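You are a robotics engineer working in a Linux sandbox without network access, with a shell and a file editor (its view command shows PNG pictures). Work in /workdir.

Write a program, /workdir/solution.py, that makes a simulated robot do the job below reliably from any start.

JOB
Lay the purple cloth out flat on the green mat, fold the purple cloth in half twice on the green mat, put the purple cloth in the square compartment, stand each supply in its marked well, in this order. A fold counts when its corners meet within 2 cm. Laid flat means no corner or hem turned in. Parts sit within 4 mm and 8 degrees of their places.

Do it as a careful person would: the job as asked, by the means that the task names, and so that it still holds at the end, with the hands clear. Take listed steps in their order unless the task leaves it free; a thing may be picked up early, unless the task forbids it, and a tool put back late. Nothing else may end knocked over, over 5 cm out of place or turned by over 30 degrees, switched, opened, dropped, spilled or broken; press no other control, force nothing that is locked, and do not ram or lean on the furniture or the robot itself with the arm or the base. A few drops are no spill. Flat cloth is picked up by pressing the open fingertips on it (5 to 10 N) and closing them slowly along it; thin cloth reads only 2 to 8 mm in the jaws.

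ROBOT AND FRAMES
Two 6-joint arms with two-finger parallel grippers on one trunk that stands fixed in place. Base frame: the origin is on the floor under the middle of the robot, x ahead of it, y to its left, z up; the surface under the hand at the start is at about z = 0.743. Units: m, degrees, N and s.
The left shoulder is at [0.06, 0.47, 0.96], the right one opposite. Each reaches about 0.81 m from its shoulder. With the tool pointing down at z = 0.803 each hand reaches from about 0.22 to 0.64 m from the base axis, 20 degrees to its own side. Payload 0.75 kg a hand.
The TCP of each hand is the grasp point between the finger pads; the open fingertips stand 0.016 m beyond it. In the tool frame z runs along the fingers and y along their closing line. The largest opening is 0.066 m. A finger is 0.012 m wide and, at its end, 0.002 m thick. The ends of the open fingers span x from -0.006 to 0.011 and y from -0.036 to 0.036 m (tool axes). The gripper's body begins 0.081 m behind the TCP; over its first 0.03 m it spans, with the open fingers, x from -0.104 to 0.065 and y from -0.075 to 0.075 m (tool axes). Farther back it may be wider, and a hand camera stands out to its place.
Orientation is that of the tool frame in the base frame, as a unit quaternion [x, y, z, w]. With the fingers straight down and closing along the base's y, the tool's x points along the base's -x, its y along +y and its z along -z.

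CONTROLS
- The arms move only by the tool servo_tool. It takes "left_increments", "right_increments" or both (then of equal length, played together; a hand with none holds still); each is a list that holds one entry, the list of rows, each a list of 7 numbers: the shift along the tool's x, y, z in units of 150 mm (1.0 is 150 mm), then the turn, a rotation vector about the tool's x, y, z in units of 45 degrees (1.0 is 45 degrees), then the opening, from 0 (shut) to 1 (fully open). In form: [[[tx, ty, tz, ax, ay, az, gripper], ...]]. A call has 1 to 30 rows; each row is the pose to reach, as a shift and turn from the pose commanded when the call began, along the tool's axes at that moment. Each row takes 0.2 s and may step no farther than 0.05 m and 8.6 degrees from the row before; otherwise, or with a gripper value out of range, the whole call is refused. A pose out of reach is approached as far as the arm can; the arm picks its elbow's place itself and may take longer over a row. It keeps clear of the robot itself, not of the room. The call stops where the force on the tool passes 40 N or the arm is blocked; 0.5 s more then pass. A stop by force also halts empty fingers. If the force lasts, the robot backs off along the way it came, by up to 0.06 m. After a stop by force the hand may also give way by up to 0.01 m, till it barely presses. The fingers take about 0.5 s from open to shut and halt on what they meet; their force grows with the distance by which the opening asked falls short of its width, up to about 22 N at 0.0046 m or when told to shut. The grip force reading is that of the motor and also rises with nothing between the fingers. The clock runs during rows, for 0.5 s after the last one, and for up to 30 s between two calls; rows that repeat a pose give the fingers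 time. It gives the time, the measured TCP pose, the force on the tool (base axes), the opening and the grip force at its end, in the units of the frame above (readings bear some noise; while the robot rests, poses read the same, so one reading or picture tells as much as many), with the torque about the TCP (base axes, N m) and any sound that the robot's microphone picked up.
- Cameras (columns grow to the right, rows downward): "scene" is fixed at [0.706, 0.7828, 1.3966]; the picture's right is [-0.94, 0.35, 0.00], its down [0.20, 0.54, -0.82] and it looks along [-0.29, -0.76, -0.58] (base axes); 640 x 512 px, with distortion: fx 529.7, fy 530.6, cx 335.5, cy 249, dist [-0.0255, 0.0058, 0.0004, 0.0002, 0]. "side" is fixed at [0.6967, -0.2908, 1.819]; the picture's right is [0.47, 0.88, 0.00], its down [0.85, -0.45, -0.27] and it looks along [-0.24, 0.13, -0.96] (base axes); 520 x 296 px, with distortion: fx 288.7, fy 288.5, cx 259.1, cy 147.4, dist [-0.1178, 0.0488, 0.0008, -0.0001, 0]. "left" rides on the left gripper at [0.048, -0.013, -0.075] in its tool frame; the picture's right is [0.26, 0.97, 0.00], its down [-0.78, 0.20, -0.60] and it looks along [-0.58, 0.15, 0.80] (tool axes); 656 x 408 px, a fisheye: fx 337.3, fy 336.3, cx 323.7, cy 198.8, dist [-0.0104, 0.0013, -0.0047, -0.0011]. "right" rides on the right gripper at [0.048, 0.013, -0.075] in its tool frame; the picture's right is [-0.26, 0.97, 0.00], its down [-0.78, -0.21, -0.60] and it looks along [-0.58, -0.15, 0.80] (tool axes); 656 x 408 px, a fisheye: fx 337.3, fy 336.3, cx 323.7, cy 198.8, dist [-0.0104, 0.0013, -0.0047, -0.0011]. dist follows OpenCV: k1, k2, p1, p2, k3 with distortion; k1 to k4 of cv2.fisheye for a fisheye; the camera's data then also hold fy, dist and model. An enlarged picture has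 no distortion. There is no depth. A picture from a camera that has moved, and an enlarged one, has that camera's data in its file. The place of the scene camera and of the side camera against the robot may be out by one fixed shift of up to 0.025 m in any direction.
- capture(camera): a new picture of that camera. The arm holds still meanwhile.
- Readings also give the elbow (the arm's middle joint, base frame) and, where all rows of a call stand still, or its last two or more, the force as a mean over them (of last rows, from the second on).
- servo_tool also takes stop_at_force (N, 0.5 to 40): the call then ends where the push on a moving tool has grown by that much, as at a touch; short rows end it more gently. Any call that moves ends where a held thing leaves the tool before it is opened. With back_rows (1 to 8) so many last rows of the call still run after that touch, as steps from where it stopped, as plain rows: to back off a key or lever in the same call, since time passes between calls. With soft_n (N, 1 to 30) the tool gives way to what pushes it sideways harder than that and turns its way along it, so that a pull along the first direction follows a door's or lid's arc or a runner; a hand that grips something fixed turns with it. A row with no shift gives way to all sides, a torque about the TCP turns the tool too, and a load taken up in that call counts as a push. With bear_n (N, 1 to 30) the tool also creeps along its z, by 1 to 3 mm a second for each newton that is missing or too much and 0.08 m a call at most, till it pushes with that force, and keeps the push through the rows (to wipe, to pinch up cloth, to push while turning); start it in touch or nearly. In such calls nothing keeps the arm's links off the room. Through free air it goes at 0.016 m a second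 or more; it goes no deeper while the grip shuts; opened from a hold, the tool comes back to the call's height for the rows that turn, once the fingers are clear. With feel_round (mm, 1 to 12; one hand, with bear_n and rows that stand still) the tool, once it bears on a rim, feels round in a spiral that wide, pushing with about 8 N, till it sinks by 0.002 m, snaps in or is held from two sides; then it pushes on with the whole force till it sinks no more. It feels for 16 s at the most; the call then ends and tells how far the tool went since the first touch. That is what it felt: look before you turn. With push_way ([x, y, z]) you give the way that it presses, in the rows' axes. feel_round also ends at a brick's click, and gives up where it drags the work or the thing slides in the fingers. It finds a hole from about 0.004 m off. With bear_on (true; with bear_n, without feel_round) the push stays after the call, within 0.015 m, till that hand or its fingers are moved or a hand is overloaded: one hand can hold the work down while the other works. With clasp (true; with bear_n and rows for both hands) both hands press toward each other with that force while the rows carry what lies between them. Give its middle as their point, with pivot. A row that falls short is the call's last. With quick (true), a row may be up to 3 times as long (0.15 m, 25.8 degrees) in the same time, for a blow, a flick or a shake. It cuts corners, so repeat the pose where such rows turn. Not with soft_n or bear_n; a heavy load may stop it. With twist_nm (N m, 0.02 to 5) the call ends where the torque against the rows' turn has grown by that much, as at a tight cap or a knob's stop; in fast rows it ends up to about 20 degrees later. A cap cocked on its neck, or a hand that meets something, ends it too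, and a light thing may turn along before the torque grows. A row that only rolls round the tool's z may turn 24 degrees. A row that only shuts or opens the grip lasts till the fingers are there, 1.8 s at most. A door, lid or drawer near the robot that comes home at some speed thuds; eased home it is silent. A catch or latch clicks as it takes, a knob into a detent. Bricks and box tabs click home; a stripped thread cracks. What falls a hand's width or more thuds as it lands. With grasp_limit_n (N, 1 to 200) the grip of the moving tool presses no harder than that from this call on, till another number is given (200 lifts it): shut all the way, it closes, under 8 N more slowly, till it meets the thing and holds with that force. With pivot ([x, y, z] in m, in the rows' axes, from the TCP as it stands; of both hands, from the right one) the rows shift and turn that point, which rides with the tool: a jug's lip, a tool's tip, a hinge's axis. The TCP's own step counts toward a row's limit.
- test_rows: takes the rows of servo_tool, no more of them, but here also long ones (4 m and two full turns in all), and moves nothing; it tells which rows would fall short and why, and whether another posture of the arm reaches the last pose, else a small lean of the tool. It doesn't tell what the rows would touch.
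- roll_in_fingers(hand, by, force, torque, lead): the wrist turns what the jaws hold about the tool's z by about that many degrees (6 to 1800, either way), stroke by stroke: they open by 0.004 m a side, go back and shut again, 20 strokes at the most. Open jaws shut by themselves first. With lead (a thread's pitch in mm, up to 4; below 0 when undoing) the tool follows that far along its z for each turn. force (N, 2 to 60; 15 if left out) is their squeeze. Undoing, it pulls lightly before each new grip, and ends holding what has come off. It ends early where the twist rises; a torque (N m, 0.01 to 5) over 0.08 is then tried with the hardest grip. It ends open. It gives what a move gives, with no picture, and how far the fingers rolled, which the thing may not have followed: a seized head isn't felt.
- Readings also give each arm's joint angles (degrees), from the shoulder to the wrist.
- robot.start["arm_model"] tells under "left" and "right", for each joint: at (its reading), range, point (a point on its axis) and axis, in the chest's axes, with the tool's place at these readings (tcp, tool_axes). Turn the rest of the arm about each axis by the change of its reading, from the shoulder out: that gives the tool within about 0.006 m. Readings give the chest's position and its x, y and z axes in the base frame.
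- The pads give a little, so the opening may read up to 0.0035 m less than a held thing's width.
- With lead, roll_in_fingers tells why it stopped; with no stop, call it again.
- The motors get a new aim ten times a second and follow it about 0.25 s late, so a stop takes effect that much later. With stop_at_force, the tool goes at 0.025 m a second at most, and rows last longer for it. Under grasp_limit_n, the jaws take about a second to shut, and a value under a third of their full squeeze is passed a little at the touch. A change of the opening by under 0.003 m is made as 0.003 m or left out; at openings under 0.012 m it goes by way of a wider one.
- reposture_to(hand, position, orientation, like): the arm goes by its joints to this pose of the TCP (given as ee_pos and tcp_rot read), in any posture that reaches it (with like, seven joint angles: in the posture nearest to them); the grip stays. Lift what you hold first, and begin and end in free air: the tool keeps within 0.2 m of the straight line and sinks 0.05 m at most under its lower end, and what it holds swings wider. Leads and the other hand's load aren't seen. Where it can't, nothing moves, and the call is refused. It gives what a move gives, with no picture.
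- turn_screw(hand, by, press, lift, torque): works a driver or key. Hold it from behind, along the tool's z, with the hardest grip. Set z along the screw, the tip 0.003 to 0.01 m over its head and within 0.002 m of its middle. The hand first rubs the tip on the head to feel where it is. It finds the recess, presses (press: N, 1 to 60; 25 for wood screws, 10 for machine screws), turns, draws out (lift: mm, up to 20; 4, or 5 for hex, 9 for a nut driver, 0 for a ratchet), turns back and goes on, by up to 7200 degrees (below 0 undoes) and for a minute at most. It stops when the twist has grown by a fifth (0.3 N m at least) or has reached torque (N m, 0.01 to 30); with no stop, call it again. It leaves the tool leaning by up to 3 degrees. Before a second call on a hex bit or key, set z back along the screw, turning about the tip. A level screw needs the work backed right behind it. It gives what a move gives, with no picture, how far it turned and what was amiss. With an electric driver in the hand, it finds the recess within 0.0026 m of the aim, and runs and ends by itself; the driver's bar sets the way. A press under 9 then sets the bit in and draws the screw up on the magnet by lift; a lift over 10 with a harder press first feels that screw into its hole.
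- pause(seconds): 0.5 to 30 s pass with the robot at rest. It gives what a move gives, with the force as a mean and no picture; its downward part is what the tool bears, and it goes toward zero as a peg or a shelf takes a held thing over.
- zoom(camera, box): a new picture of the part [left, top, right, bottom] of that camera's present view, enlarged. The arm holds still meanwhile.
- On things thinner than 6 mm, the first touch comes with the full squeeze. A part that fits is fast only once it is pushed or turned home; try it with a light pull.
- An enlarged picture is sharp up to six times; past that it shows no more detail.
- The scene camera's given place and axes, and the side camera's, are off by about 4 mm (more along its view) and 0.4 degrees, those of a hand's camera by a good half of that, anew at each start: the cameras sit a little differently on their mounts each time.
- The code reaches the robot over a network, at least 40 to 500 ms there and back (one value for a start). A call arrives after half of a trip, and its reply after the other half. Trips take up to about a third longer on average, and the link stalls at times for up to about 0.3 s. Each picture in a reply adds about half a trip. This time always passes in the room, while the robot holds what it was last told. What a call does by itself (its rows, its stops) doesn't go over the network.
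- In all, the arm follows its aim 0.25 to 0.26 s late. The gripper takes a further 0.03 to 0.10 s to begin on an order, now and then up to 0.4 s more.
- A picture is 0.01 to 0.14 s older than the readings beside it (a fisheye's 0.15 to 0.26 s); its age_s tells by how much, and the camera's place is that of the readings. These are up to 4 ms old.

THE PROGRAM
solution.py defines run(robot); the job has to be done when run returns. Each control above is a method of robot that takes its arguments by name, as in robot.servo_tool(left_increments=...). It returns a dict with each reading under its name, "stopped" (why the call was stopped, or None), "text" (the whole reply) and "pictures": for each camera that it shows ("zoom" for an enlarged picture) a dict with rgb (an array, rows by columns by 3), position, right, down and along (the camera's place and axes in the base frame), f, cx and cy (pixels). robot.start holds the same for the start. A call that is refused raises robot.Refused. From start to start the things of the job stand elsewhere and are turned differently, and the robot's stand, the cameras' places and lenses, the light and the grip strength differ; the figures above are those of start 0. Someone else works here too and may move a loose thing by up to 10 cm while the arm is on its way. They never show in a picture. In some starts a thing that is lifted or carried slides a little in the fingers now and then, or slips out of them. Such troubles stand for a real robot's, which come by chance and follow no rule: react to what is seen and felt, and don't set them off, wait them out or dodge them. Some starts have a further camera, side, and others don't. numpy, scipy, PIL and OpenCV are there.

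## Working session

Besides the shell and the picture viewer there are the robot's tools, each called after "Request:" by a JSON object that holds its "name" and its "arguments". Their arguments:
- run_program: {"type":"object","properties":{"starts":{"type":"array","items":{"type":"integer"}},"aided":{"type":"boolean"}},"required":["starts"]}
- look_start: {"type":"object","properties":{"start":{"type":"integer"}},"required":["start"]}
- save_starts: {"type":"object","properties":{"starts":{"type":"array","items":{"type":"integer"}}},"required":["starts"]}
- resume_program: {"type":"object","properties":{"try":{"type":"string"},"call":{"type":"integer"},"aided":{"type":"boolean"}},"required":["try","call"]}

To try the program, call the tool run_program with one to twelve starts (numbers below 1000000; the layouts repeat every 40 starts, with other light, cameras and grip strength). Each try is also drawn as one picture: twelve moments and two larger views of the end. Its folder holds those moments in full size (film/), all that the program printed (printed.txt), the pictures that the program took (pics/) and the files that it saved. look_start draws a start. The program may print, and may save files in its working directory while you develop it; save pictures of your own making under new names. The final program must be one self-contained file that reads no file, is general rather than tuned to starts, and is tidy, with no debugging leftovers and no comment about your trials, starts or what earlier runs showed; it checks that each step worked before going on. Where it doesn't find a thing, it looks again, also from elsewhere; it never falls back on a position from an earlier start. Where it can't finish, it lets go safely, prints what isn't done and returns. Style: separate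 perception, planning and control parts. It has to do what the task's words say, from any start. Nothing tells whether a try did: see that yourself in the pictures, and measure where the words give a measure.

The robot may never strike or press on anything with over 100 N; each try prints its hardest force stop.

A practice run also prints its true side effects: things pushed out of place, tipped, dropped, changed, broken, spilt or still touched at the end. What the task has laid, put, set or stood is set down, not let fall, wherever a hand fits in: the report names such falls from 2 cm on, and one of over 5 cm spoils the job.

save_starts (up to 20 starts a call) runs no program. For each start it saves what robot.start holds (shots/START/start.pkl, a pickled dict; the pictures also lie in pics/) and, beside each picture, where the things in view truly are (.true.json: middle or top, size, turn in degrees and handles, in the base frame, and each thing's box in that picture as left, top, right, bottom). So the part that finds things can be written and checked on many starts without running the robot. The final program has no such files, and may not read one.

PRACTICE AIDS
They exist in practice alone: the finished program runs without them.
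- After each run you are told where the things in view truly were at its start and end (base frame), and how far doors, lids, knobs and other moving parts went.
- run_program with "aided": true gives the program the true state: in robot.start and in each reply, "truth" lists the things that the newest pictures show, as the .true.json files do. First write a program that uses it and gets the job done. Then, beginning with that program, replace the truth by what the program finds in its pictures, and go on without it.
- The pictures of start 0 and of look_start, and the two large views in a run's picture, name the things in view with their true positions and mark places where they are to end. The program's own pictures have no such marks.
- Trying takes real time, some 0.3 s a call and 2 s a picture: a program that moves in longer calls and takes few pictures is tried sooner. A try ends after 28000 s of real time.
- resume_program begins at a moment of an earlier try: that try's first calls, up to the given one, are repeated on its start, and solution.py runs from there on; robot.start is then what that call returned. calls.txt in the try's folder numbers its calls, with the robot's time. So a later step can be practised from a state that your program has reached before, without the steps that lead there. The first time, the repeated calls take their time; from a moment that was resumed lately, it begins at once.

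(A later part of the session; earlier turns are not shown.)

View /workdir/pics/m.png

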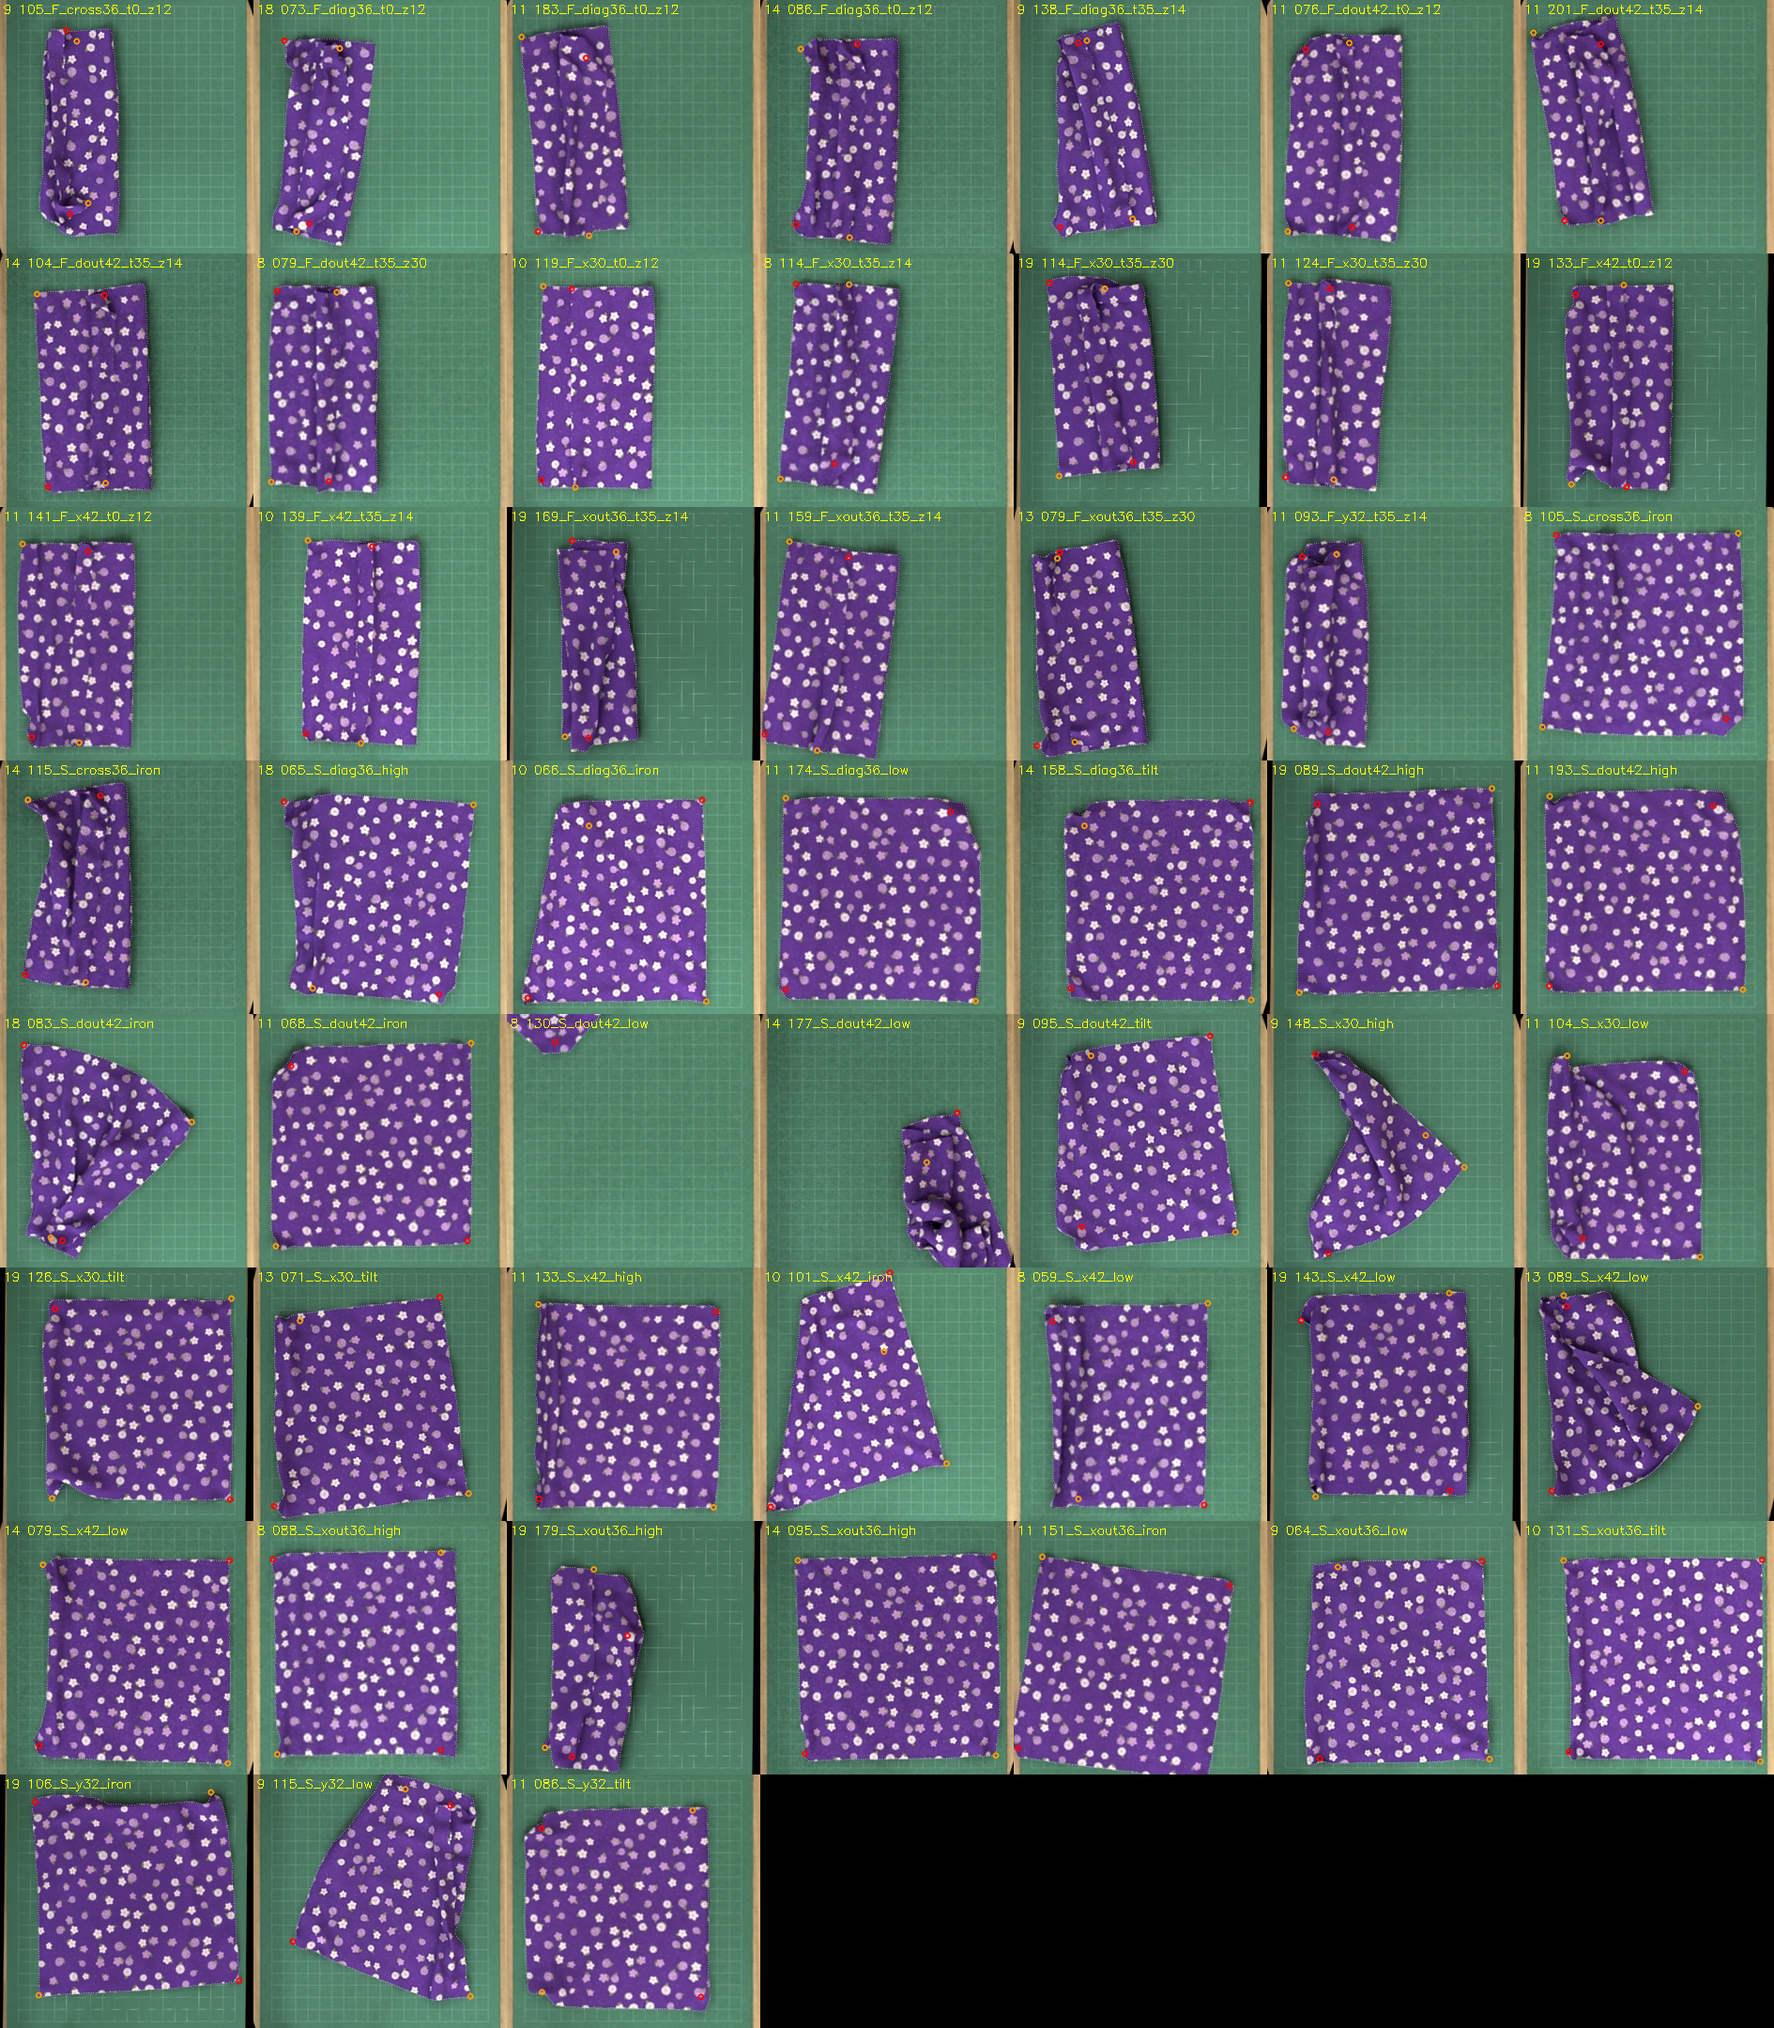

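```bash
cd /workdir/dev; wc -l src/*.py *.py; cat src/10_geometry.py src/20_view.py
```

```text
   133 src/10_geometry.py
   250 src/20_view.py
    97 src/30_cloth_view.py
   143 src/40_arm.py
    90 src/50_cloth_plan.py
   194 src/60_rig.py
    77 src/70_calibrate.py
   182 src/75_cloth_moves.py
    42 a1.py
    54 a2.py
    24 a3.py
    20 a4.py
    55 a5.py
    24 a6.py
   154 base.py
    31 dry.py
    52 e1.py
     5 e2.py
    34 e3.py
    59 e4.py
    39 e_cal.py
    88 harness.py
  1183 lib.py
    14 off.py
    10 seq.py
    16 t1.py
    12 vm.py
  3082 total
import itertools
import math

import cv2
import numpy as np
from scipy import ndimage
from scipy.spatial.transform import Rotation

# ======================================================================================
# Geometry
# ======================================================================================

HANDS = ("left", "right")
SIDE = {"left": 1.0, "right": -1.0}
UP = np.array([0.0, 0.0, 1.0])

MAT_Z = 0.743
TABLE_Z = MAT_Z - 0.003
MAT_HALF = np.array([0.20, 0.22])
MAT_CELL = 0.02


class Setback(Exception):
    """A step cannot be completed."""


def unit(v):
    v = np.asarray(v, float)
    return v / (np.linalg.norm(v, axis=-1, keepdims=True) + 1e-12)


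def length(v):
    return np.linalg.norm(v, axis=-1)


def at_height(xy, z):
    xy = np.asarray(xy, float)[..., :2]
    return np.concatenate([xy, np.full(xy.shape[:-1] + (1,), z)], -1)


def heading(degrees):
    a = np.radians(degrees)
    return np.stack([np.cos(a), np.sin(a), np.zeros_like(a)], -1)


def bearing(v):
    return math.degrees(math.atan2(v[1], v[0]))


def wrap(degrees, period=360.0):
    return (degrees + period / 2) % period - period / 2


def across(v):
    """Plane vectors turned a quarter turn anticlockwise."""
    return np.stack([-v[..., 1], v[..., 0]], -1)


def turn(vector):
    return Rotation.from_rotvec(vector).as_matrix()


def turn_vector(matrix):
    return Rotation.from_matrix(matrix).as_rotvec()


def pose(position, axes=None):
    t = np.eye(4)
    t[:3, 3] = position
    if axes is not None:
        t[:3, :3] = axes
    return t


def carry(t, points):
    return np.asarray(points) @ t[:3, :3].T + t[:3, 3]


def shifted(t, shift):
    return pose(t[:3, 3] + shift, t[:3, :3])


def nudge(twist, pivot):
    """The motion that turns by twist[3:] about the pivot and shifts by twist[:3]."""
    r = turn(twist[3:])
    return pose(pivot + twist[:3] - r @ pivot, r)


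def twist_between(start, end):
    return np.concatenate([end[:3, 3] - start[:3, 3], turn_vector(end[:3, :3] @ start[:3, :3].T)])


def tool_axes(yaw=0.0, tilt=0.0, toward=None):
    """Fingers down, the camera facing `yaw`, the tips then swung by `tilt` toward a bearing."""
    down = turn(UP * math.radians(yaw)) @ np.diag([-1.0, 1.0, -1.0])
    way = heading(yaw if toward is None else toward)
    return turn(np.cross(way, UP) * math.radians(tilt)) @ down


def yaw_and_lean(axes):
    """Inverse of tool_axes: the yaw, and the tilt as a level vector in degrees."""
    fingers = axes[:, 2]
    tilt = math.atan2(length(fingers[:2]), -fingers[2])
    way = unit(at_height(fingers, 0.0))
    down = turn(-np.cross(way, UP) * tilt) @ axes
    return bearing(-down[:, 0]), way * math.degrees(tilt)


def box_corners(centre, half):
    return np.asarray(centre)[:2] + np.array([[-1, -1], [1, -1], [1, 1], [-1, 1]]) * half


def robust_fit(residuals, prior, scales, start=None):
    """Gauss-Newton with Cauchy weights and a zero-mean prior (an information matrix).

    Returns the estimate, the information that the data gave, and the residuals.
    """
    x = np.zeros(len(prior)) if start is None else np.array(start, float)
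    information = np.zeros_like(prior)
    for scale in scales:
        r = residuals(x)
        slope = np.stack([(residuals(x + e * 1e-6) - r) / 1e-6 for e in np.eye(len(x))], 1)
        step = np.zeros_like(x)
        for _ in range(6):
            weighted = slope.T / (1 + ((r + slope @ step) / scale) ** 2)
            information = weighted @ slope
            step = -np.linalg.solve(information + prior, weighted @ r + prior @ x)
        x = x + step
    return x, information, residuals(x)


def twist_prior(shift, degrees):
    return np.diag(np.repeat([shift, math.radians(degrees)], 3) ** -2.0)
# ======================================================================================
# Perception: pictures
# ======================================================================================

MAT_COLOUR = np.array([69.0, 110.0, 88.0])


def blur(image, sigma):
    return cv2.GaussianBlur(np.asarray(image, np.float32), (0, 0), sigma)


def disc(radius):
    size = 2 * max(int(round(radius)), 1) + 1
    return cv2.getStructuringElement(cv2.MORPH_ELLIPSE, (size, size))


def morph(mask, operation, radius):
    return cv2.morphologyEx(mask.astype(np.uint8), operation, disc(radius)) > 0


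def outlines(mask):
    found = cv2.findContours(mask.astype(np.uint8), cv2.RETR_EXTERNAL, cv2.CHAIN_APPROX_NONE)[0]
    return [c[:, 0].astype(float) for c in sorted(found, key=cv2.contourArea, reverse=True)]


def sample(image, pixels, outside=None):
    """Bilinear values of a one-channel image; beyond its border `outside`, or the nearest value."""
    return ndimage.map_coordinates(np.asarray(image, np.float32), [pixels[..., 1], pixels[..., 0]], order=1,
                                   mode="nearest" if outside is None else "constant", cval=outside or 0.0)


def snap(image, pixels, normals, reach):
    """Slide pixels along their normals to where the image rises most; also gives that rise per pixel."""
    steps = np.arange(-reach - 1, reach + 1.01, 0.25)
    profile = sample(image, pixels[:, None] + steps[None, :, None] * normals[:, None])
    rise = 4 * ndimage.gaussian_filter1d(profile, 3, axis=1, order=1, mode="nearest")
    best = rise[:, 4:-4].argmax(1) + 4
    before, peak, after = (rise[np.arange(len(best)), best + k] for k in (-1, 0, 1))
    fine = np.clip((after - before) / np.maximum(4 * peak - 2 * before - 2 * after, 1e-9), -1, 1)
    return pixels + normals * (steps[best] + 0.25 * fine)[:, None], peak


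class View:
    """A picture with its lens and the camera's pose in the table frame, as given and as corrected."""

    def __init__(self, picture, frame):
        self.rgb = np.asarray(picture["rgb"], np.float32)
        self.size = np.array(self.rgb.shape[1::-1])
        u, _, vt = np.linalg.svd(np.column_stack([picture["right"], picture["down"], picture["along"]]))
        self.nominal = frame @ pose(picture["position"], u @ vt)
        self.pose = self.nominal
        self.focal = np.array([picture["f"], picture.get("fy", picture["f"])], float)
        self.centre = np.array([picture["cx"], picture["cy"]], float)
        self.fisheye = picture.get("model") == "fisheye"
        self.dist = np.asarray(picture.get("dist", np.zeros(5)), float)

    @property
    def eye(self):
        return self.pose[:3, 3]

    def project(self, points):
        c = (np.asarray(points, float) - self.eye) @ self.pose[:3, :3]
        if self.fisheye:
            r = length(c[..., :2]) + 1e-12
            angle = np.arctan2(r, c[..., 2])
            bend = np.polyval([*self.dist[::-1], 1.0], np.minimum(angle, 1.35) ** 2)
            xy = c[..., :2] * (angle * bend / r)[..., None]
        else:
            x, y = (c[..., k] / np.maximum(c[..., 2], 1e-3) for k in (0, 1))
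            k1, k2, p1, p2, k3 = self.dist
            s = np.minimum(x * x + y * y, 2.0)
            bend = np.polyval([k3, k2, k1, 1.0], s)
            xy = np.stack([x * bend + 2 * p1 * x * y + p2 * (s + 2 * x * x),
                           y * bend + 2 * p2 * x * y + p1 * (s + 2 * y * y)], -1)
        return xy * self.focal + self.centre

    def rays(self, pixels):
        pixels = np.asarray(pixels, float)
        if pixels.size == 0:
            return np.zeros((0, 3))
        lens = np.diag([*self.focal, 1.0])
        lens[:2, 2] = self.centre
        straighten = cv2.fisheye.undistortPoints if self.fisheye else cv2.undistortPoints
        xy = straighten(pixels.reshape(-1, 1, 2).copy(), lens, self.dist).reshape(pixels.shape)
        return unit(at_height(xy, 1.0)) @ self.pose[:3, :3].T

    def on_plane(self, pixels, z):
        return meet_plane(self.eye, self.rays(pixels), z)

    def shows(self, pixels, margin=2):
        return np.all((pixels >= margin) & (pixels <= self.size - 1 - margin), -1)

    def pixel_size(self, point):
        return length(np.asarray(point) - self.eye) / self.focal[0]

    def from_above(self, image, points, outside=0):
        """The image's values at a grid of points in the room."""
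        pixels = self.project(points).astype(np.float32)
        return cv2.remap(np.asarray(image, np.float32), pixels[..., 0], pixels[..., 1], cv2.INTER_LINEAR,
                         borderValue=outside)

    def tints(self, sigma=0.8):
        """Log ratios of red and of blue to green, and the brightest channel."""
        smooth = blur(self.rgb, sigma) + 3
        return np.log(smooth[..., 0] / smooth[..., 1]), np.log(smooth[..., 2] / smooth[..., 1]), smooth.max(-1)


def meet_plane(eye, rays, z):
    return eye + rays * ((z - eye[2]) / np.minimum(rays[..., 2], -0.02))[..., None]


class Grid:
    """A level raster over the table; its columns run along x and its rows along y."""

    def __init__(self, centre, half, step):
        self.low = np.asarray(centre, float)[:2] - half
        self.step = step
        count = np.broadcast_to(np.round(2 * np.asarray(half) / step).astype(int) + 1, 2)
        self.xy = self.place(np.stack(np.meshgrid(np.arange(count[0]), np.arange(count[1])), -1))

    def place(self, cells):
        return self.low + np.asarray(cells) * self.step

    def cell(self, xy):
        return (np.asarray(xy)[..., :2] - self.low) / self.step


# ======================================================================================
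# Perception: the mat and the fingers as calibration targets
# ======================================================================================

# The fingertips' middle in the tool frame, and the edges of a finger that its camera sees in outline.
TIP = np.array([0.0033, 0.0, 0.017])
FINGER_EDGES = np.array([[[0.0110, 0.0098, 0.0017], [0.0087, 0.0034, 0.0143]],
                         [[0.0068, 0.0000, 0.0170], [-0.0002, 0.0000, 0.0170]],
                         [[-0.0024, 0.0002, 0.0148], [-0.0060, 0.0012, 0.0043]]])


def mat_mask(view):
    red, blue, bright = view.tints()
    green = (red < -0.2) & (blue < -0.08) & (blue > red - 0.12)
    if green.any():
        green &= bright > 0.4 * np.percentile(bright[green], 70)
    return morph(morph(green, cv2.MORPH_OPEN, 1), cv2.MORPH_CLOSE, 2)


def colour_gain(view):
    """Channel gains that give the mat its usual colour, or None without enough mat in view."""
    inner = morph(mat_mask(view), cv2.MORPH_ERODE, 3)
    return (MAT_COLOUR / np.median(view.rgb[inner], 0)).astype(np.float32) if inner.sum() > 1000 else None


def find_mat(view):
    """The mat's middle and yaw as this camera has them, or None."""
    grid = Grid([0.5, 0.0], np.array([0.45, 0.6]), 0.002)
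    seen = view.from_above(mat_mask(view), at_height(grid.xy, MAT_Z)) > 0.5
    for outline in outlines(morph(seen, cv2.MORPH_OPEN, 3))[:1]:
        centre, size, yaw = cv2.minAreaRect(outline.astype(np.float32))
        if np.abs(np.sort(size) * grid.step - 2 * MAT_HALF).max() < 0.04:
            return at_height(grid.place(centre), MAT_Z), wrap(yaw, 90.0)
    return None


def mat_border(view, mask):
    """Pixels where the mat ends and the table begins."""
    pixels = np.vstack([np.zeros((0, 2))] + [c[::2] for c in outlines(mask) if len(c) > 40])
    down, right = np.gradient(blur(mask, 2))
    out = -unit(np.stack([sample(right, pixels), sample(down, pixels)], -1))
    red, blue, _ = view.tints()
    level = blur(view.rgb[..., 0], 0.6)
    beyond = pixels + 5 * out
    wood = ((sample(level, beyond) > 1.4 * sample(level, pixels - 4 * out))
            & (sample(red, beyond) > 0.03) & (sample(blue, beyond) < -0.18))
    return snap(level, pixels[wood], out[wood], 3)[0]


def mat_lines(view, mask):
    """Pixels on the crests of the mat's grid lines."""
    level = np.log(view.rgb.sum(-1) + 10)
    dx, dy, xx, yy, xy = (ndimage.gaussian_filter(level, 1.2, order=o, truncate=6)
                          for o in ((0, 1), (1, 0), (0, 2), (2, 0), (1, 1)))
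    bend = (xx + yy) / 2 - np.hypot((xx - yy) / 2, xy)
    angle = 0.5 * np.arctan2(-2 * xy, yy - xx)
    normal = np.stack([np.cos(angle), np.sin(angle)], -1)
    offset = -(dx * normal[..., 0] + dy * normal[..., 1]) / np.minimum(bend, -1e-9)
    crest = morph(mask, cv2.MORPH_ERODE, 6) & (np.abs(offset) < 0.55)
    if crest.any():
        crest &= bend < min(-0.008, 0.5 * np.percentile(bend[crest], 5))
    pixels = np.argwhere(crest)[:, ::-1] + normal[crest] * offset[crest][:, None]
    return pixels[::len(pixels) // 1000 + 1]


def sight_on_mat(view, mat, pivot, prior, use_grid=True):
    """The twist about `pivot` that makes the camera agree with the mat, and its information; or None."""
    mask = mat_mask(view)

    def hits(rays, twist):
        move = nudge(twist, pivot)
        return (meet_plane(carry(move, view.eye), rays @ move[:3, :3].T, MAT_Z) - mat)[:, :2]

    def usable(pixels, coarsest):
        rays = view.rays(pixels)
        grain = (view.eye[2] - MAT_Z) / np.minimum(rays[:, 2], -0.02) ** 2 / view.focal[0]
        return rays[grain < coarsest], grain[grain < coarsest]

    border, border_grain = usable(mat_border(view, mask), 0.005)
    lines, line_grain = usable(mat_lines(view, mask), 0.0016)
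    if len(border) < 40:
        return None

    def off_border(twist):
        return (np.abs(hits(border, twist)) - MAT_HALF).max(1) / border_grain

    def off_lines(twist):
        d = wrap(hits(lines, twist), MAT_CELL)
        return np.where(np.abs(d[:, 0]) < np.abs(d[:, 1]), d[:, 0], d[:, 1]) / line_grain

    def off_both(twist):
        return np.concatenate([0.5 * off_border(twist), off_lines(twist)])

    twist, information, _ = robust_fit(lambda t: 0.3 * off_border(t), prior, (12, 6, 3, 1, 0.5, 0.3))
    if use_grid and len(lines) > 150:
        fine, fine_information, _ = robust_fit(off_both, prior, (4, 2, 1, 0.7, 0.7), twist)
        if np.median(np.abs(off_lines(fine))) < 0.7 and np.percentile(np.abs(off_border(fine)), 85) < 2.5:
            return fine, fine_information
    return (twist, information * 0.1) if np.median(np.abs(off_border(twist))) < 1.0 else None


def camera_seat(shots):
    """How far a hand's camera sits off its nominal place, from (view, tool pose, opening) shots."""
    along = np.linspace(0, 1, 8)[:, None]
    points = np.vstack([a + (b - a) * along for a, b in FINGER_EDGES])
    ways = np.repeat(unit(FINGER_EDGES[:, 1] - FINGER_EDGES[:, 0]), len(along), 0)
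    seat = np.zeros(3)
    for reach in (20, 10, 5, 3):
        marks = []
        for (view, tool, opening), side in itertools.product(shots, (-1, 1)):
            mirror = np.array([1, side, 1])
            edge = (points + [0, opening / 2, 0]) * mirror
            pixels = view.project(carry(tool, edge - seat))
            normals = side * across(unit(view.project(carry(tool, edge - seat + 0.001 * ways * mirror)) - pixels))
            found, rise = snap(np.minimum(view.rgb[..., 1], 130), pixels, normals, reach)
            good = rise > 6
            marks.append((view, tool, edge[good], found[good], normals[good]))

        def misfit(shift):
            return np.concatenate([((v.project(carry(t, e - shift)) - q) * n).sum(1) for v, t, e, q, n in marks])

        seat = robust_fit(misfit, np.eye(3) / 0.003 ** 2, (reach / 3, reach / 6), seat)[0]
    return seat
```

```bash
cd /workdir/dev; cat src/30_cloth_view.py src/40_arm.py src/50_cloth_plan.py
```

```text
# ======================================================================================
# Perception: the cloth
# ======================================================================================

CLOTH_SIDE = 0.325
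OUTLINE_STEP = 0.002


def cloth_masks(view):
    """Where a picture shows the cloth, and where a dark part of the robot hides the table."""
    red, blue, bright = view.tints()
    purple = morph((blue > 0.28) & (red > -0.05) & (red < blue + 0.1), cv2.MORPH_OPEN, 1)
    petal = (bright > 95) & (blue > -0.08) & (red > -0.15) & (red < 0.45)
    leaf = (red < 0.02) & (blue < red - 0.25)
    near = ndimage.distance_transform_edt(~purple) < 0.010 * view.focal[0] / (view.eye[2] - MAT_Z)
    cloth = morph(purple | (near & (petal | leaf)), cv2.MORPH_CLOSE, 2)
    red, blue, bright = view.tints(1.5)
    dark = ~cloth & (red > -0.15) & (bright < np.where(blue > -0.22, 110, 55))
    return cloth, morph(morph(dark, cv2.MORPH_OPEN, 3), cv2.MORPH_DILATE, 4)


def evenly_spaced(loop, step):
    closed = np.vstack([loop, loop[:1]])
    run = np.append(0.0, np.cumsum(length(np.diff(closed, axis=0))))
    marks = np.arange(0.0, run[-1], step)
    return np.column_stack([np.interp(marks, run, closed[:, k]) for k in (0, 1)])


class Silhouette:
    """The cloth's shape from above, each part taken from the steepest view that shows it."""

    def __init__(self, views, centre, half=0.32, z=MAT_Z + 0.002):
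        self.grid = Grid(centre, half, 0.0015)
        points = at_height(self.grid.xy, z)
        vote = np.zeros(points.shape[:2])
        for view in views:
            cloth, hidden = cloth_masks(view)
            says = view.from_above(np.where(hidden, 0.0, 2.0 * cloth - 1), points)
            vote += says * unit(view.eye - points)[..., 2] ** 6
        self.known = vote != 0
        loops = outlines(morph(morph(vote > 0, cv2.MORPH_CLOSE, 3), cv2.MORPH_OPEN, 1))
        self.mask = np.zeros(vote.shape, np.uint8)
        cv2.fillPoly(self.mask, [loop.astype(np.int32) for loop in loops[:1]], 1)
        self.area = self.mask.sum() * self.grid.step ** 2
        self.found = self.area > 0.002
        if self.found:
            self.centre = self.grid.xy[self.mask > 0].mean(0)
            loop = ndimage.gaussian_filter1d(self.grid.place(loops[0][::-1]), 1.0, axis=0, mode="wrap")
            self.outline = evenly_spaced(loop, OUTLINE_STEP)
            self.depths = (ndimage.distance_transform_edt(self.mask)
                           - ndimage.distance_transform_edt(1 - self.mask)) * self.grid.step

    def depth(self, xy):
        """How far inside the outline the points lie."""
        return sample(self.depths, self.grid.cell(np.atleast_2d(xy)))

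    def along(self, index, distance=0.0):
        """The outline's point at that distance anticlockwise from the given one."""
        return self.outline[(index + int(round(distance / OUTLINE_STEP))) % len(self.outline)]

    def angles(self, scale):
        """The inner angle at each point of the outline, in degrees."""
        every = np.arange(len(self.outline))
        ahead, behind = (self.along(every, d) - self.outline for d in (scale, -scale))
        return np.degrees(np.arctan2((across(ahead) * behind).sum(1), (ahead * behind).sum(1))) % 360

    def tips(self):
        """Indices of the outline's pointed places."""
        angles = (self.angles(0.016) + self.angles(0.036)) / 2
        return np.flatnonzero((angles == ndimage.minimum_filter1d(angles, 21, mode="wrap")) & (angles < 150))

    def stretch(self, first, last):
        """The outline from one index anticlockwise to another."""
        return self.along(first + np.arange((last - first) % len(self.outline) + 1))

    def quadrangle(self):
        """The corners, anticlockwise, of four straight edges fitted to the outline."""
        corners = cv2.boxPoints(cv2.minAreaRect((self.outline * 1000).astype(np.float32))).astype(float) / 1000
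        for _ in range(2):
            inward = across(unit(np.roll(corners, -1, 0) - corners))
            nearest = ((self.outline[:, None] - corners) * inward).sum(-1).argmin(1)
            if np.bincount(nearest, minlength=4).min() < 8:
                break
            lines = np.array([cv2.fitLine(self.outline[nearest == k] * 1000, cv2.DIST_HUBER, 1.0, 0.01, 0.001)[:, 0]
                              for k in range(4)], float)
            normals = across(lines[:, :2])
            if np.abs((normals * inward).sum(1)).min() < 0.95:
                break
            offsets = (normals * lines[:, 2:]).sum(1) / 1000
            corners = np.array([np.linalg.solve(normals[[k - 1, k]], offsets[[k - 1, k]]) for k in range(4)])
        return corners

    def faults(self):
        """For each corner of the quadrangle and each edge after it: how far the outline strays from it."""
        corners = self.quadrangle()
        edges = [np.abs(self.depth(np.linspace(corners[k], corners[(k + 1) % 4], 40)[4:-4])).max() for k in range(4)]
        return length(self.outline[:, None] - corners).min(0), np.array(edges)
# ======================================================================================
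# Planning: the arms' kinematics and reach
# ======================================================================================

FULL_OPENING = 0.066
LOWEST_ELBOW = math.radians(12.5)

# Spheres that cover the gripper: the centre from the fingertips in tool axes, and the radius.
HAND_SPHERES = np.array([[0.0, 0.0, -0.035, 0.028], [0.0, 0.035, -0.075, 0.025], [0.0, -0.035, -0.075, 0.025],
                         [0.0, 0.05, -0.125, 0.035], [0.0, -0.05, -0.125, 0.035], [-0.08, 0.0, -0.125, 0.035],
                         [0.04, 0.0, -0.11, 0.03], [0.0, 0.0, -0.165, 0.045], [0.0, 0.0, -0.215, 0.04]])


class Arm:
    """One arm's geometry, and a learnt model of how its true pose differs from its readings."""

    def __init__(self, model, chest):
        points = carry(chest, np.array(model["point"]))
        self.shoulder = points[1]
        self.upper = length(points[3] - points[1])
        self.fore = length(points[5] - points[3])
        self.hand = length(carry(chest, np.array(model["tcp"])) - points[5])
        self.reach = self.upper + self.fore - 0.014
        self.tip = pose(TIP)
        self.information = np.eye(18)
        self.error = np.zeros(18)

    def jacobian(self, tool):
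        """The tool's twist per radian of each joint, in the elbow-up posture."""
        wrist = tool[:3, 3] - self.hand * tool[:3, 2]
        out = wrist - self.shoulder
        span = min(length(out), self.upper + self.fore - 0.004)
        hinge = unit(np.cross(UP, out))
        rise = math.acos((span ** 2 + self.upper ** 2 - self.fore ** 2) / (2 * span * self.upper))
        elbow = self.shoulder + turn(-hinge * rise) @ unit(out) * self.upper
        forearm = unit(wrist - elbow)
        axes = np.array([UP, hinge, hinge, forearm, unit(np.cross(forearm, tool[:3, 2])), tool[:3, 2]])
        pivots = np.array([self.shoulder, self.shoulder, elbow, wrist, wrist, wrist])
        return np.vstack([np.cross(axes, tool[:3, 3] - pivots).T, axes.T])

    def error_basis(self, tool):
        """Twists from one standard deviation of each joint offset, tool offset and base offset."""
        zero, one, axes = np.zeros((3, 3)), np.eye(3), tool[:3, :3]
        lever = np.cross(one, tool[:3, 3] - self.shoulder).T
        return np.hstack([self.jacobian(tool) * [0.01, 0.01, 0.015, 0.04, 0.03, 0.04],
                          np.vstack([axes, zero]) * 0.005, np.vstack([zero, axes]) * 0.01,
                          np.vstack([one, zero]) * 0.02, np.vstack([lever, one]) * 0.015])

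    def correction(self, reading):
        return nudge(self.error_basis(reading) @ self.error, reading[:3, 3])

    def certainty(self, reading):
        basis = self.error_basis(reading)
        spread = basis @ np.linalg.solve(self.information, basis.T)
        return np.linalg.inv(spread + np.linalg.inv(twist_prior(0.001, 0.2)))

    def learn(self, reading, twist, information):
        """Take in a sighting that found the corrected pose still off by `twist`."""
        basis = self.error_basis(reading)
        total = twist_between(reading, nudge(twist, reading[:3, 3]) @ self.correction(reading) @ reading)
        noise = np.linalg.inv(information + twist_prior(0.1, 20)) + np.linalg.inv(twist_prior(0.00025, 0.06))
        weighted = basis.T @ np.linalg.inv(noise)
        self.information += weighted @ basis
        self.error += np.linalg.solve(self.information, weighted @ (total - basis @ self.error))

    def tips_at(self, reading):
        return self.correction(reading) @ reading @ self.tip

    def reading_for(self, tips):
        tool = tips @ np.linalg.inv(self.tip)
        reading = tool
        for _ in range(3):
            reading = np.linalg.inv(self.correction(reading)) @ tool
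        return reading

    def azimuth(self, point):
        return bearing(np.asarray(point)[:2] - self.shoulder[:2])

    def wrist(self, tips):
        """Where the joint readings have the wrist at this fingertip pose."""
        return carry(self.reading_for(tips), [0.0, 0.0, -self.hand])

    def slack(self, wrists):
        """How much farther out the wrist could be, given the arm's length and the shoulder's range."""
        out = wrists - self.shoulder
        r, z = length(out[..., :2]), out[..., 2]
        from_elbow = np.hypot(r - self.upper * math.cos(LOWEST_ELBOW), z - self.upper * math.sin(LOWEST_ELBOW))
        low = z < r * math.tan(LOWEST_ELBOW)
        return np.minimum(self.reach - np.hypot(r, z), np.where(low, self.fore - from_elbow, 1.0))

    def within_reach(self, tips, toward=None, most=80.0):
        """The pose with its tips swung toward a bearing just as far as the reach demands; or None."""
        point, wrist = tips[:3, 3], self.wrist(tips)
        if self.slack(wrist) >= -0.002:
            return tips
        hinge = np.cross(heading(self.azimuth(point) if toward is None else toward), UP)
        swings = turn(np.radians(np.arange(0.0, most + 0.1, 0.5))[:, None] * hinge)
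        backs = swings @ tips[:3, 2] * -(self.hand + TIP[2])
        best = 0
        for _ in range(2):
            best = np.minimum(self.slack(wrist + backs - backs[best]), 0.0).argmax()
            swung = pose(point, swings[best] @ tips[:3, :3])
            wrist = self.wrist(swung)
        return swung if self.slack(wrist) >= -0.002 else None

    def reaching(self, point, yaw=None, least_tilt=0.0):
        """A fingertip pose in free air, at the point or else as near to it as the arm gets."""
        outward = self.azimuth(point)
        axes = tool_axes(outward if yaw is None else yaw, least_tilt, outward)
        most = np.interp(point[2] - MAT_Z, [0.0, 0.12], [42.0, 68.0]) - least_tilt
        for short in np.arange(0.0, 0.5, 0.005):
            found = self.within_reach(pose(point - short * heading(outward), axes), most=max(most, 0.0))
            if found is not None:
                return found
        raise Setback("a place is out of reach")

    def sweep(self, start, end, count):
        """Poses on the straight way between two, within reach and with the wrist rolling within its range."""
        ends = []
        for t in (start, end):
            yaw, lean = yaw_and_lean(t[:3, :3])
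            outward = self.azimuth(t[:3, 3])
            ends.append(np.array([*t[:3, 3], outward + wrap(yaw - outward), *lean[:2]]))
        way = [pose(v[:3], tool_axes(v[3], length(v[4:]), bearing(v[4:]))) for v in np.linspace(*ends, count + 1)[1:]]
        swung = [self.within_reach(t, most=30.0) for t in way[:-1]]
        return [t if s is None else s for t, s in zip(way, swung)] + [end]

    def spheres(self, tips):
        """Spheres that cover the gripper and the forearm."""
        wrist = carry(tips, HAND_SPHERES[-1, :3])
        back = unit(0.3 * UP - heading(self.azimuth(wrist)))
        centres = np.vstack([carry(tips, HAND_SPHERES[:, :3]), wrist + np.outer([0.06, 0.12, 0.18, 0.24], back)])
        return centres, np.append(HAND_SPHERES[:, 3], [0.04] * 4)

    def room_from_platform(self, tips):
        """The gripper's distance from the platform that carries the arms."""
        beyond = carry(self.reading_for(tips) @ self.tip, HAND_SPHERES[:, :3]) - self.shoulder - [0.11, 0.0, -0.125]
        return (length(np.maximum(beyond[:, ::2], 0.0)) - HAND_SPHERES[:, 3]).min()


def room_between(arms, poses):
    (a, a_radii), (b, b_radii) = (arms[h].spheres(poses[h]) for h in HANDS)
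    return (length(a[:, None] - b) - a_radii[:, None] - b_radii).min()
# ======================================================================================
# Planning: holds on the cloth
# ======================================================================================

PINCH_OPENING = 0.042
PINCH_MARGIN = 0.004


def work_centre(mat):
    """The place on the mat for the open cloth that both arms reach best."""
    return np.array([np.clip(0.44, mat[0] - 0.02, mat[0] + 0.02), np.clip(0.0, mat[1] - 0.015, mat[1] + 0.015), MAT_Z])


def level_pose(arm, point, yaw):
    """A pose with both fingertips at the point's height that the arm reaches, clear of its platform; or None."""
    outward = arm.azimuth(point)
    for tilt in (0.0, 12.0, 24.0):
        tips = pose(point, tool_axes(yaw, tilt, 180 + wrap(yaw, 180.0)))
        tips = arm.within_reach(tips, outward + wrap(yaw - outward, 180.0), 42.0)
        if tips is None or arm.room_from_platform(tips) > 0.015:
            return tips
    return None


def pinch_options(arm, shape, spot, closing):
    """(cost, pose) for pinches as near to the spot as puts both fingertips on the cloth, best first.

    `closing` is the bearing along which the jaws should rather close.
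    """
    places = Grid(spot, 0.05, 0.002).xy.reshape(-1, 2)
    shallow = np.maximum(0.014 - shape.depth(places), 0.0)
    options = []
    for yaw in closing + np.arange(0.0, 360.0, 15.0):
        roll = abs(wrap(yaw - arm.azimuth(spot)))
        if roll > 115:
            continue
        half = heading(yaw + 90)[:2] * PINCH_OPENING / 2
        lack = np.maximum(PINCH_MARGIN - np.minimum(shape.depth(places + half), shape.depth(places - half)), 0.0)
        centre = places[(length(places - spot) ** 2 / 0.04 + 3 * lack + 6 * shallow).argmin()]
        tips = level_pose(arm, at_height(centre, MAT_Z), yaw)
        if tips is not None:
            tilt = length(yaw_and_lean(tips[:3, :3])[1])
            options.append((abs(wrap(yaw + 90 - closing, 180.0)) / 60 + (tilt / 35) ** 2 + roll / 400, tips))
    return sorted(options, key=lambda option: option[0])


def single_hold(arms, shape, spot, hands=HANDS):
    """The better hand's pinch at a spot, as {hand: pose}; or None."""
    options = [(cost, h, tips) for h in hands
               for cost, tips in pinch_options(arms[h], shape, spot, bearing(shape.centre - spot) + 90)[:1]]
    if not options:
        return None
    _, hand, tips = min(options, key=lambda option: option[0] - 2 * SIDE[option[1]] * spot[1])
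    return {hand: tips}


def double_hold(arms, shape, spots, closings):
    """Pinches at two spots that keep the hands clear of each other, as {hand: pose}; or None."""
    order = np.argsort([-spot[1] for spot in spots])
    options = [pinch_options(arms[h], shape, spots[k], closings[k]) for h, k in zip(HANDS, order)]
    for pair in sorted(itertools.product(*options), key=lambda pair: pair[0][0] + pair[1][0]):
        hold = {h: tips for h, (_, tips) in zip(HANDS, pair)}
        if room_between(arms, hold) > 0.025:
            return hold
    return None


def likely_hems(shape):
    """(cost, first, last) for stretches of the outline that may be a whole hem, the likeliest first."""
    angles, found = shape.angles(0.03), []
    for first, last in itertools.permutations(shape.tips(), 2):
        line = shape.stretch(first, last)
        chord = length(line[-1] - line[0]) / CLOTH_SIDE
        bulge = np.abs((line - line[0]) @ across(unit(line[-1] - line[0]))).max()
        if 0.75 < chord < 1.08 and bulge < 0.04:
            blunt = np.maximum(angles[[first, last]] - 100, 0).sum()
            found.append((abs(chord - 0.98) / 0.1 + bulge / 0.025 + blunt / 40, first, last))
    return sorted(found)


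def farthest_pair(shape):
    """Indices of the outline's two points farthest apart, the more pointed one first."""
    apart = length(shape.outline[:, None] - shape.outline)
    return sorted(np.unravel_index(apart.argmax(), apart.shape), key=lambda k: shape.angles(0.03)[k])


def taut_width(hold, spots, distance):
    """How far apart the hands stretch the cloth whose spots are `distance` apart along it."""
    ends = [t[:2, 3] + np.outer([-0.5, 0.5], t[:2, 1]) * PINCH_OPENING for t in hold.values()]
    return length(ends[0][:, None] - ends[1]).min() + distance - length(spots[0] - spots[1])
```

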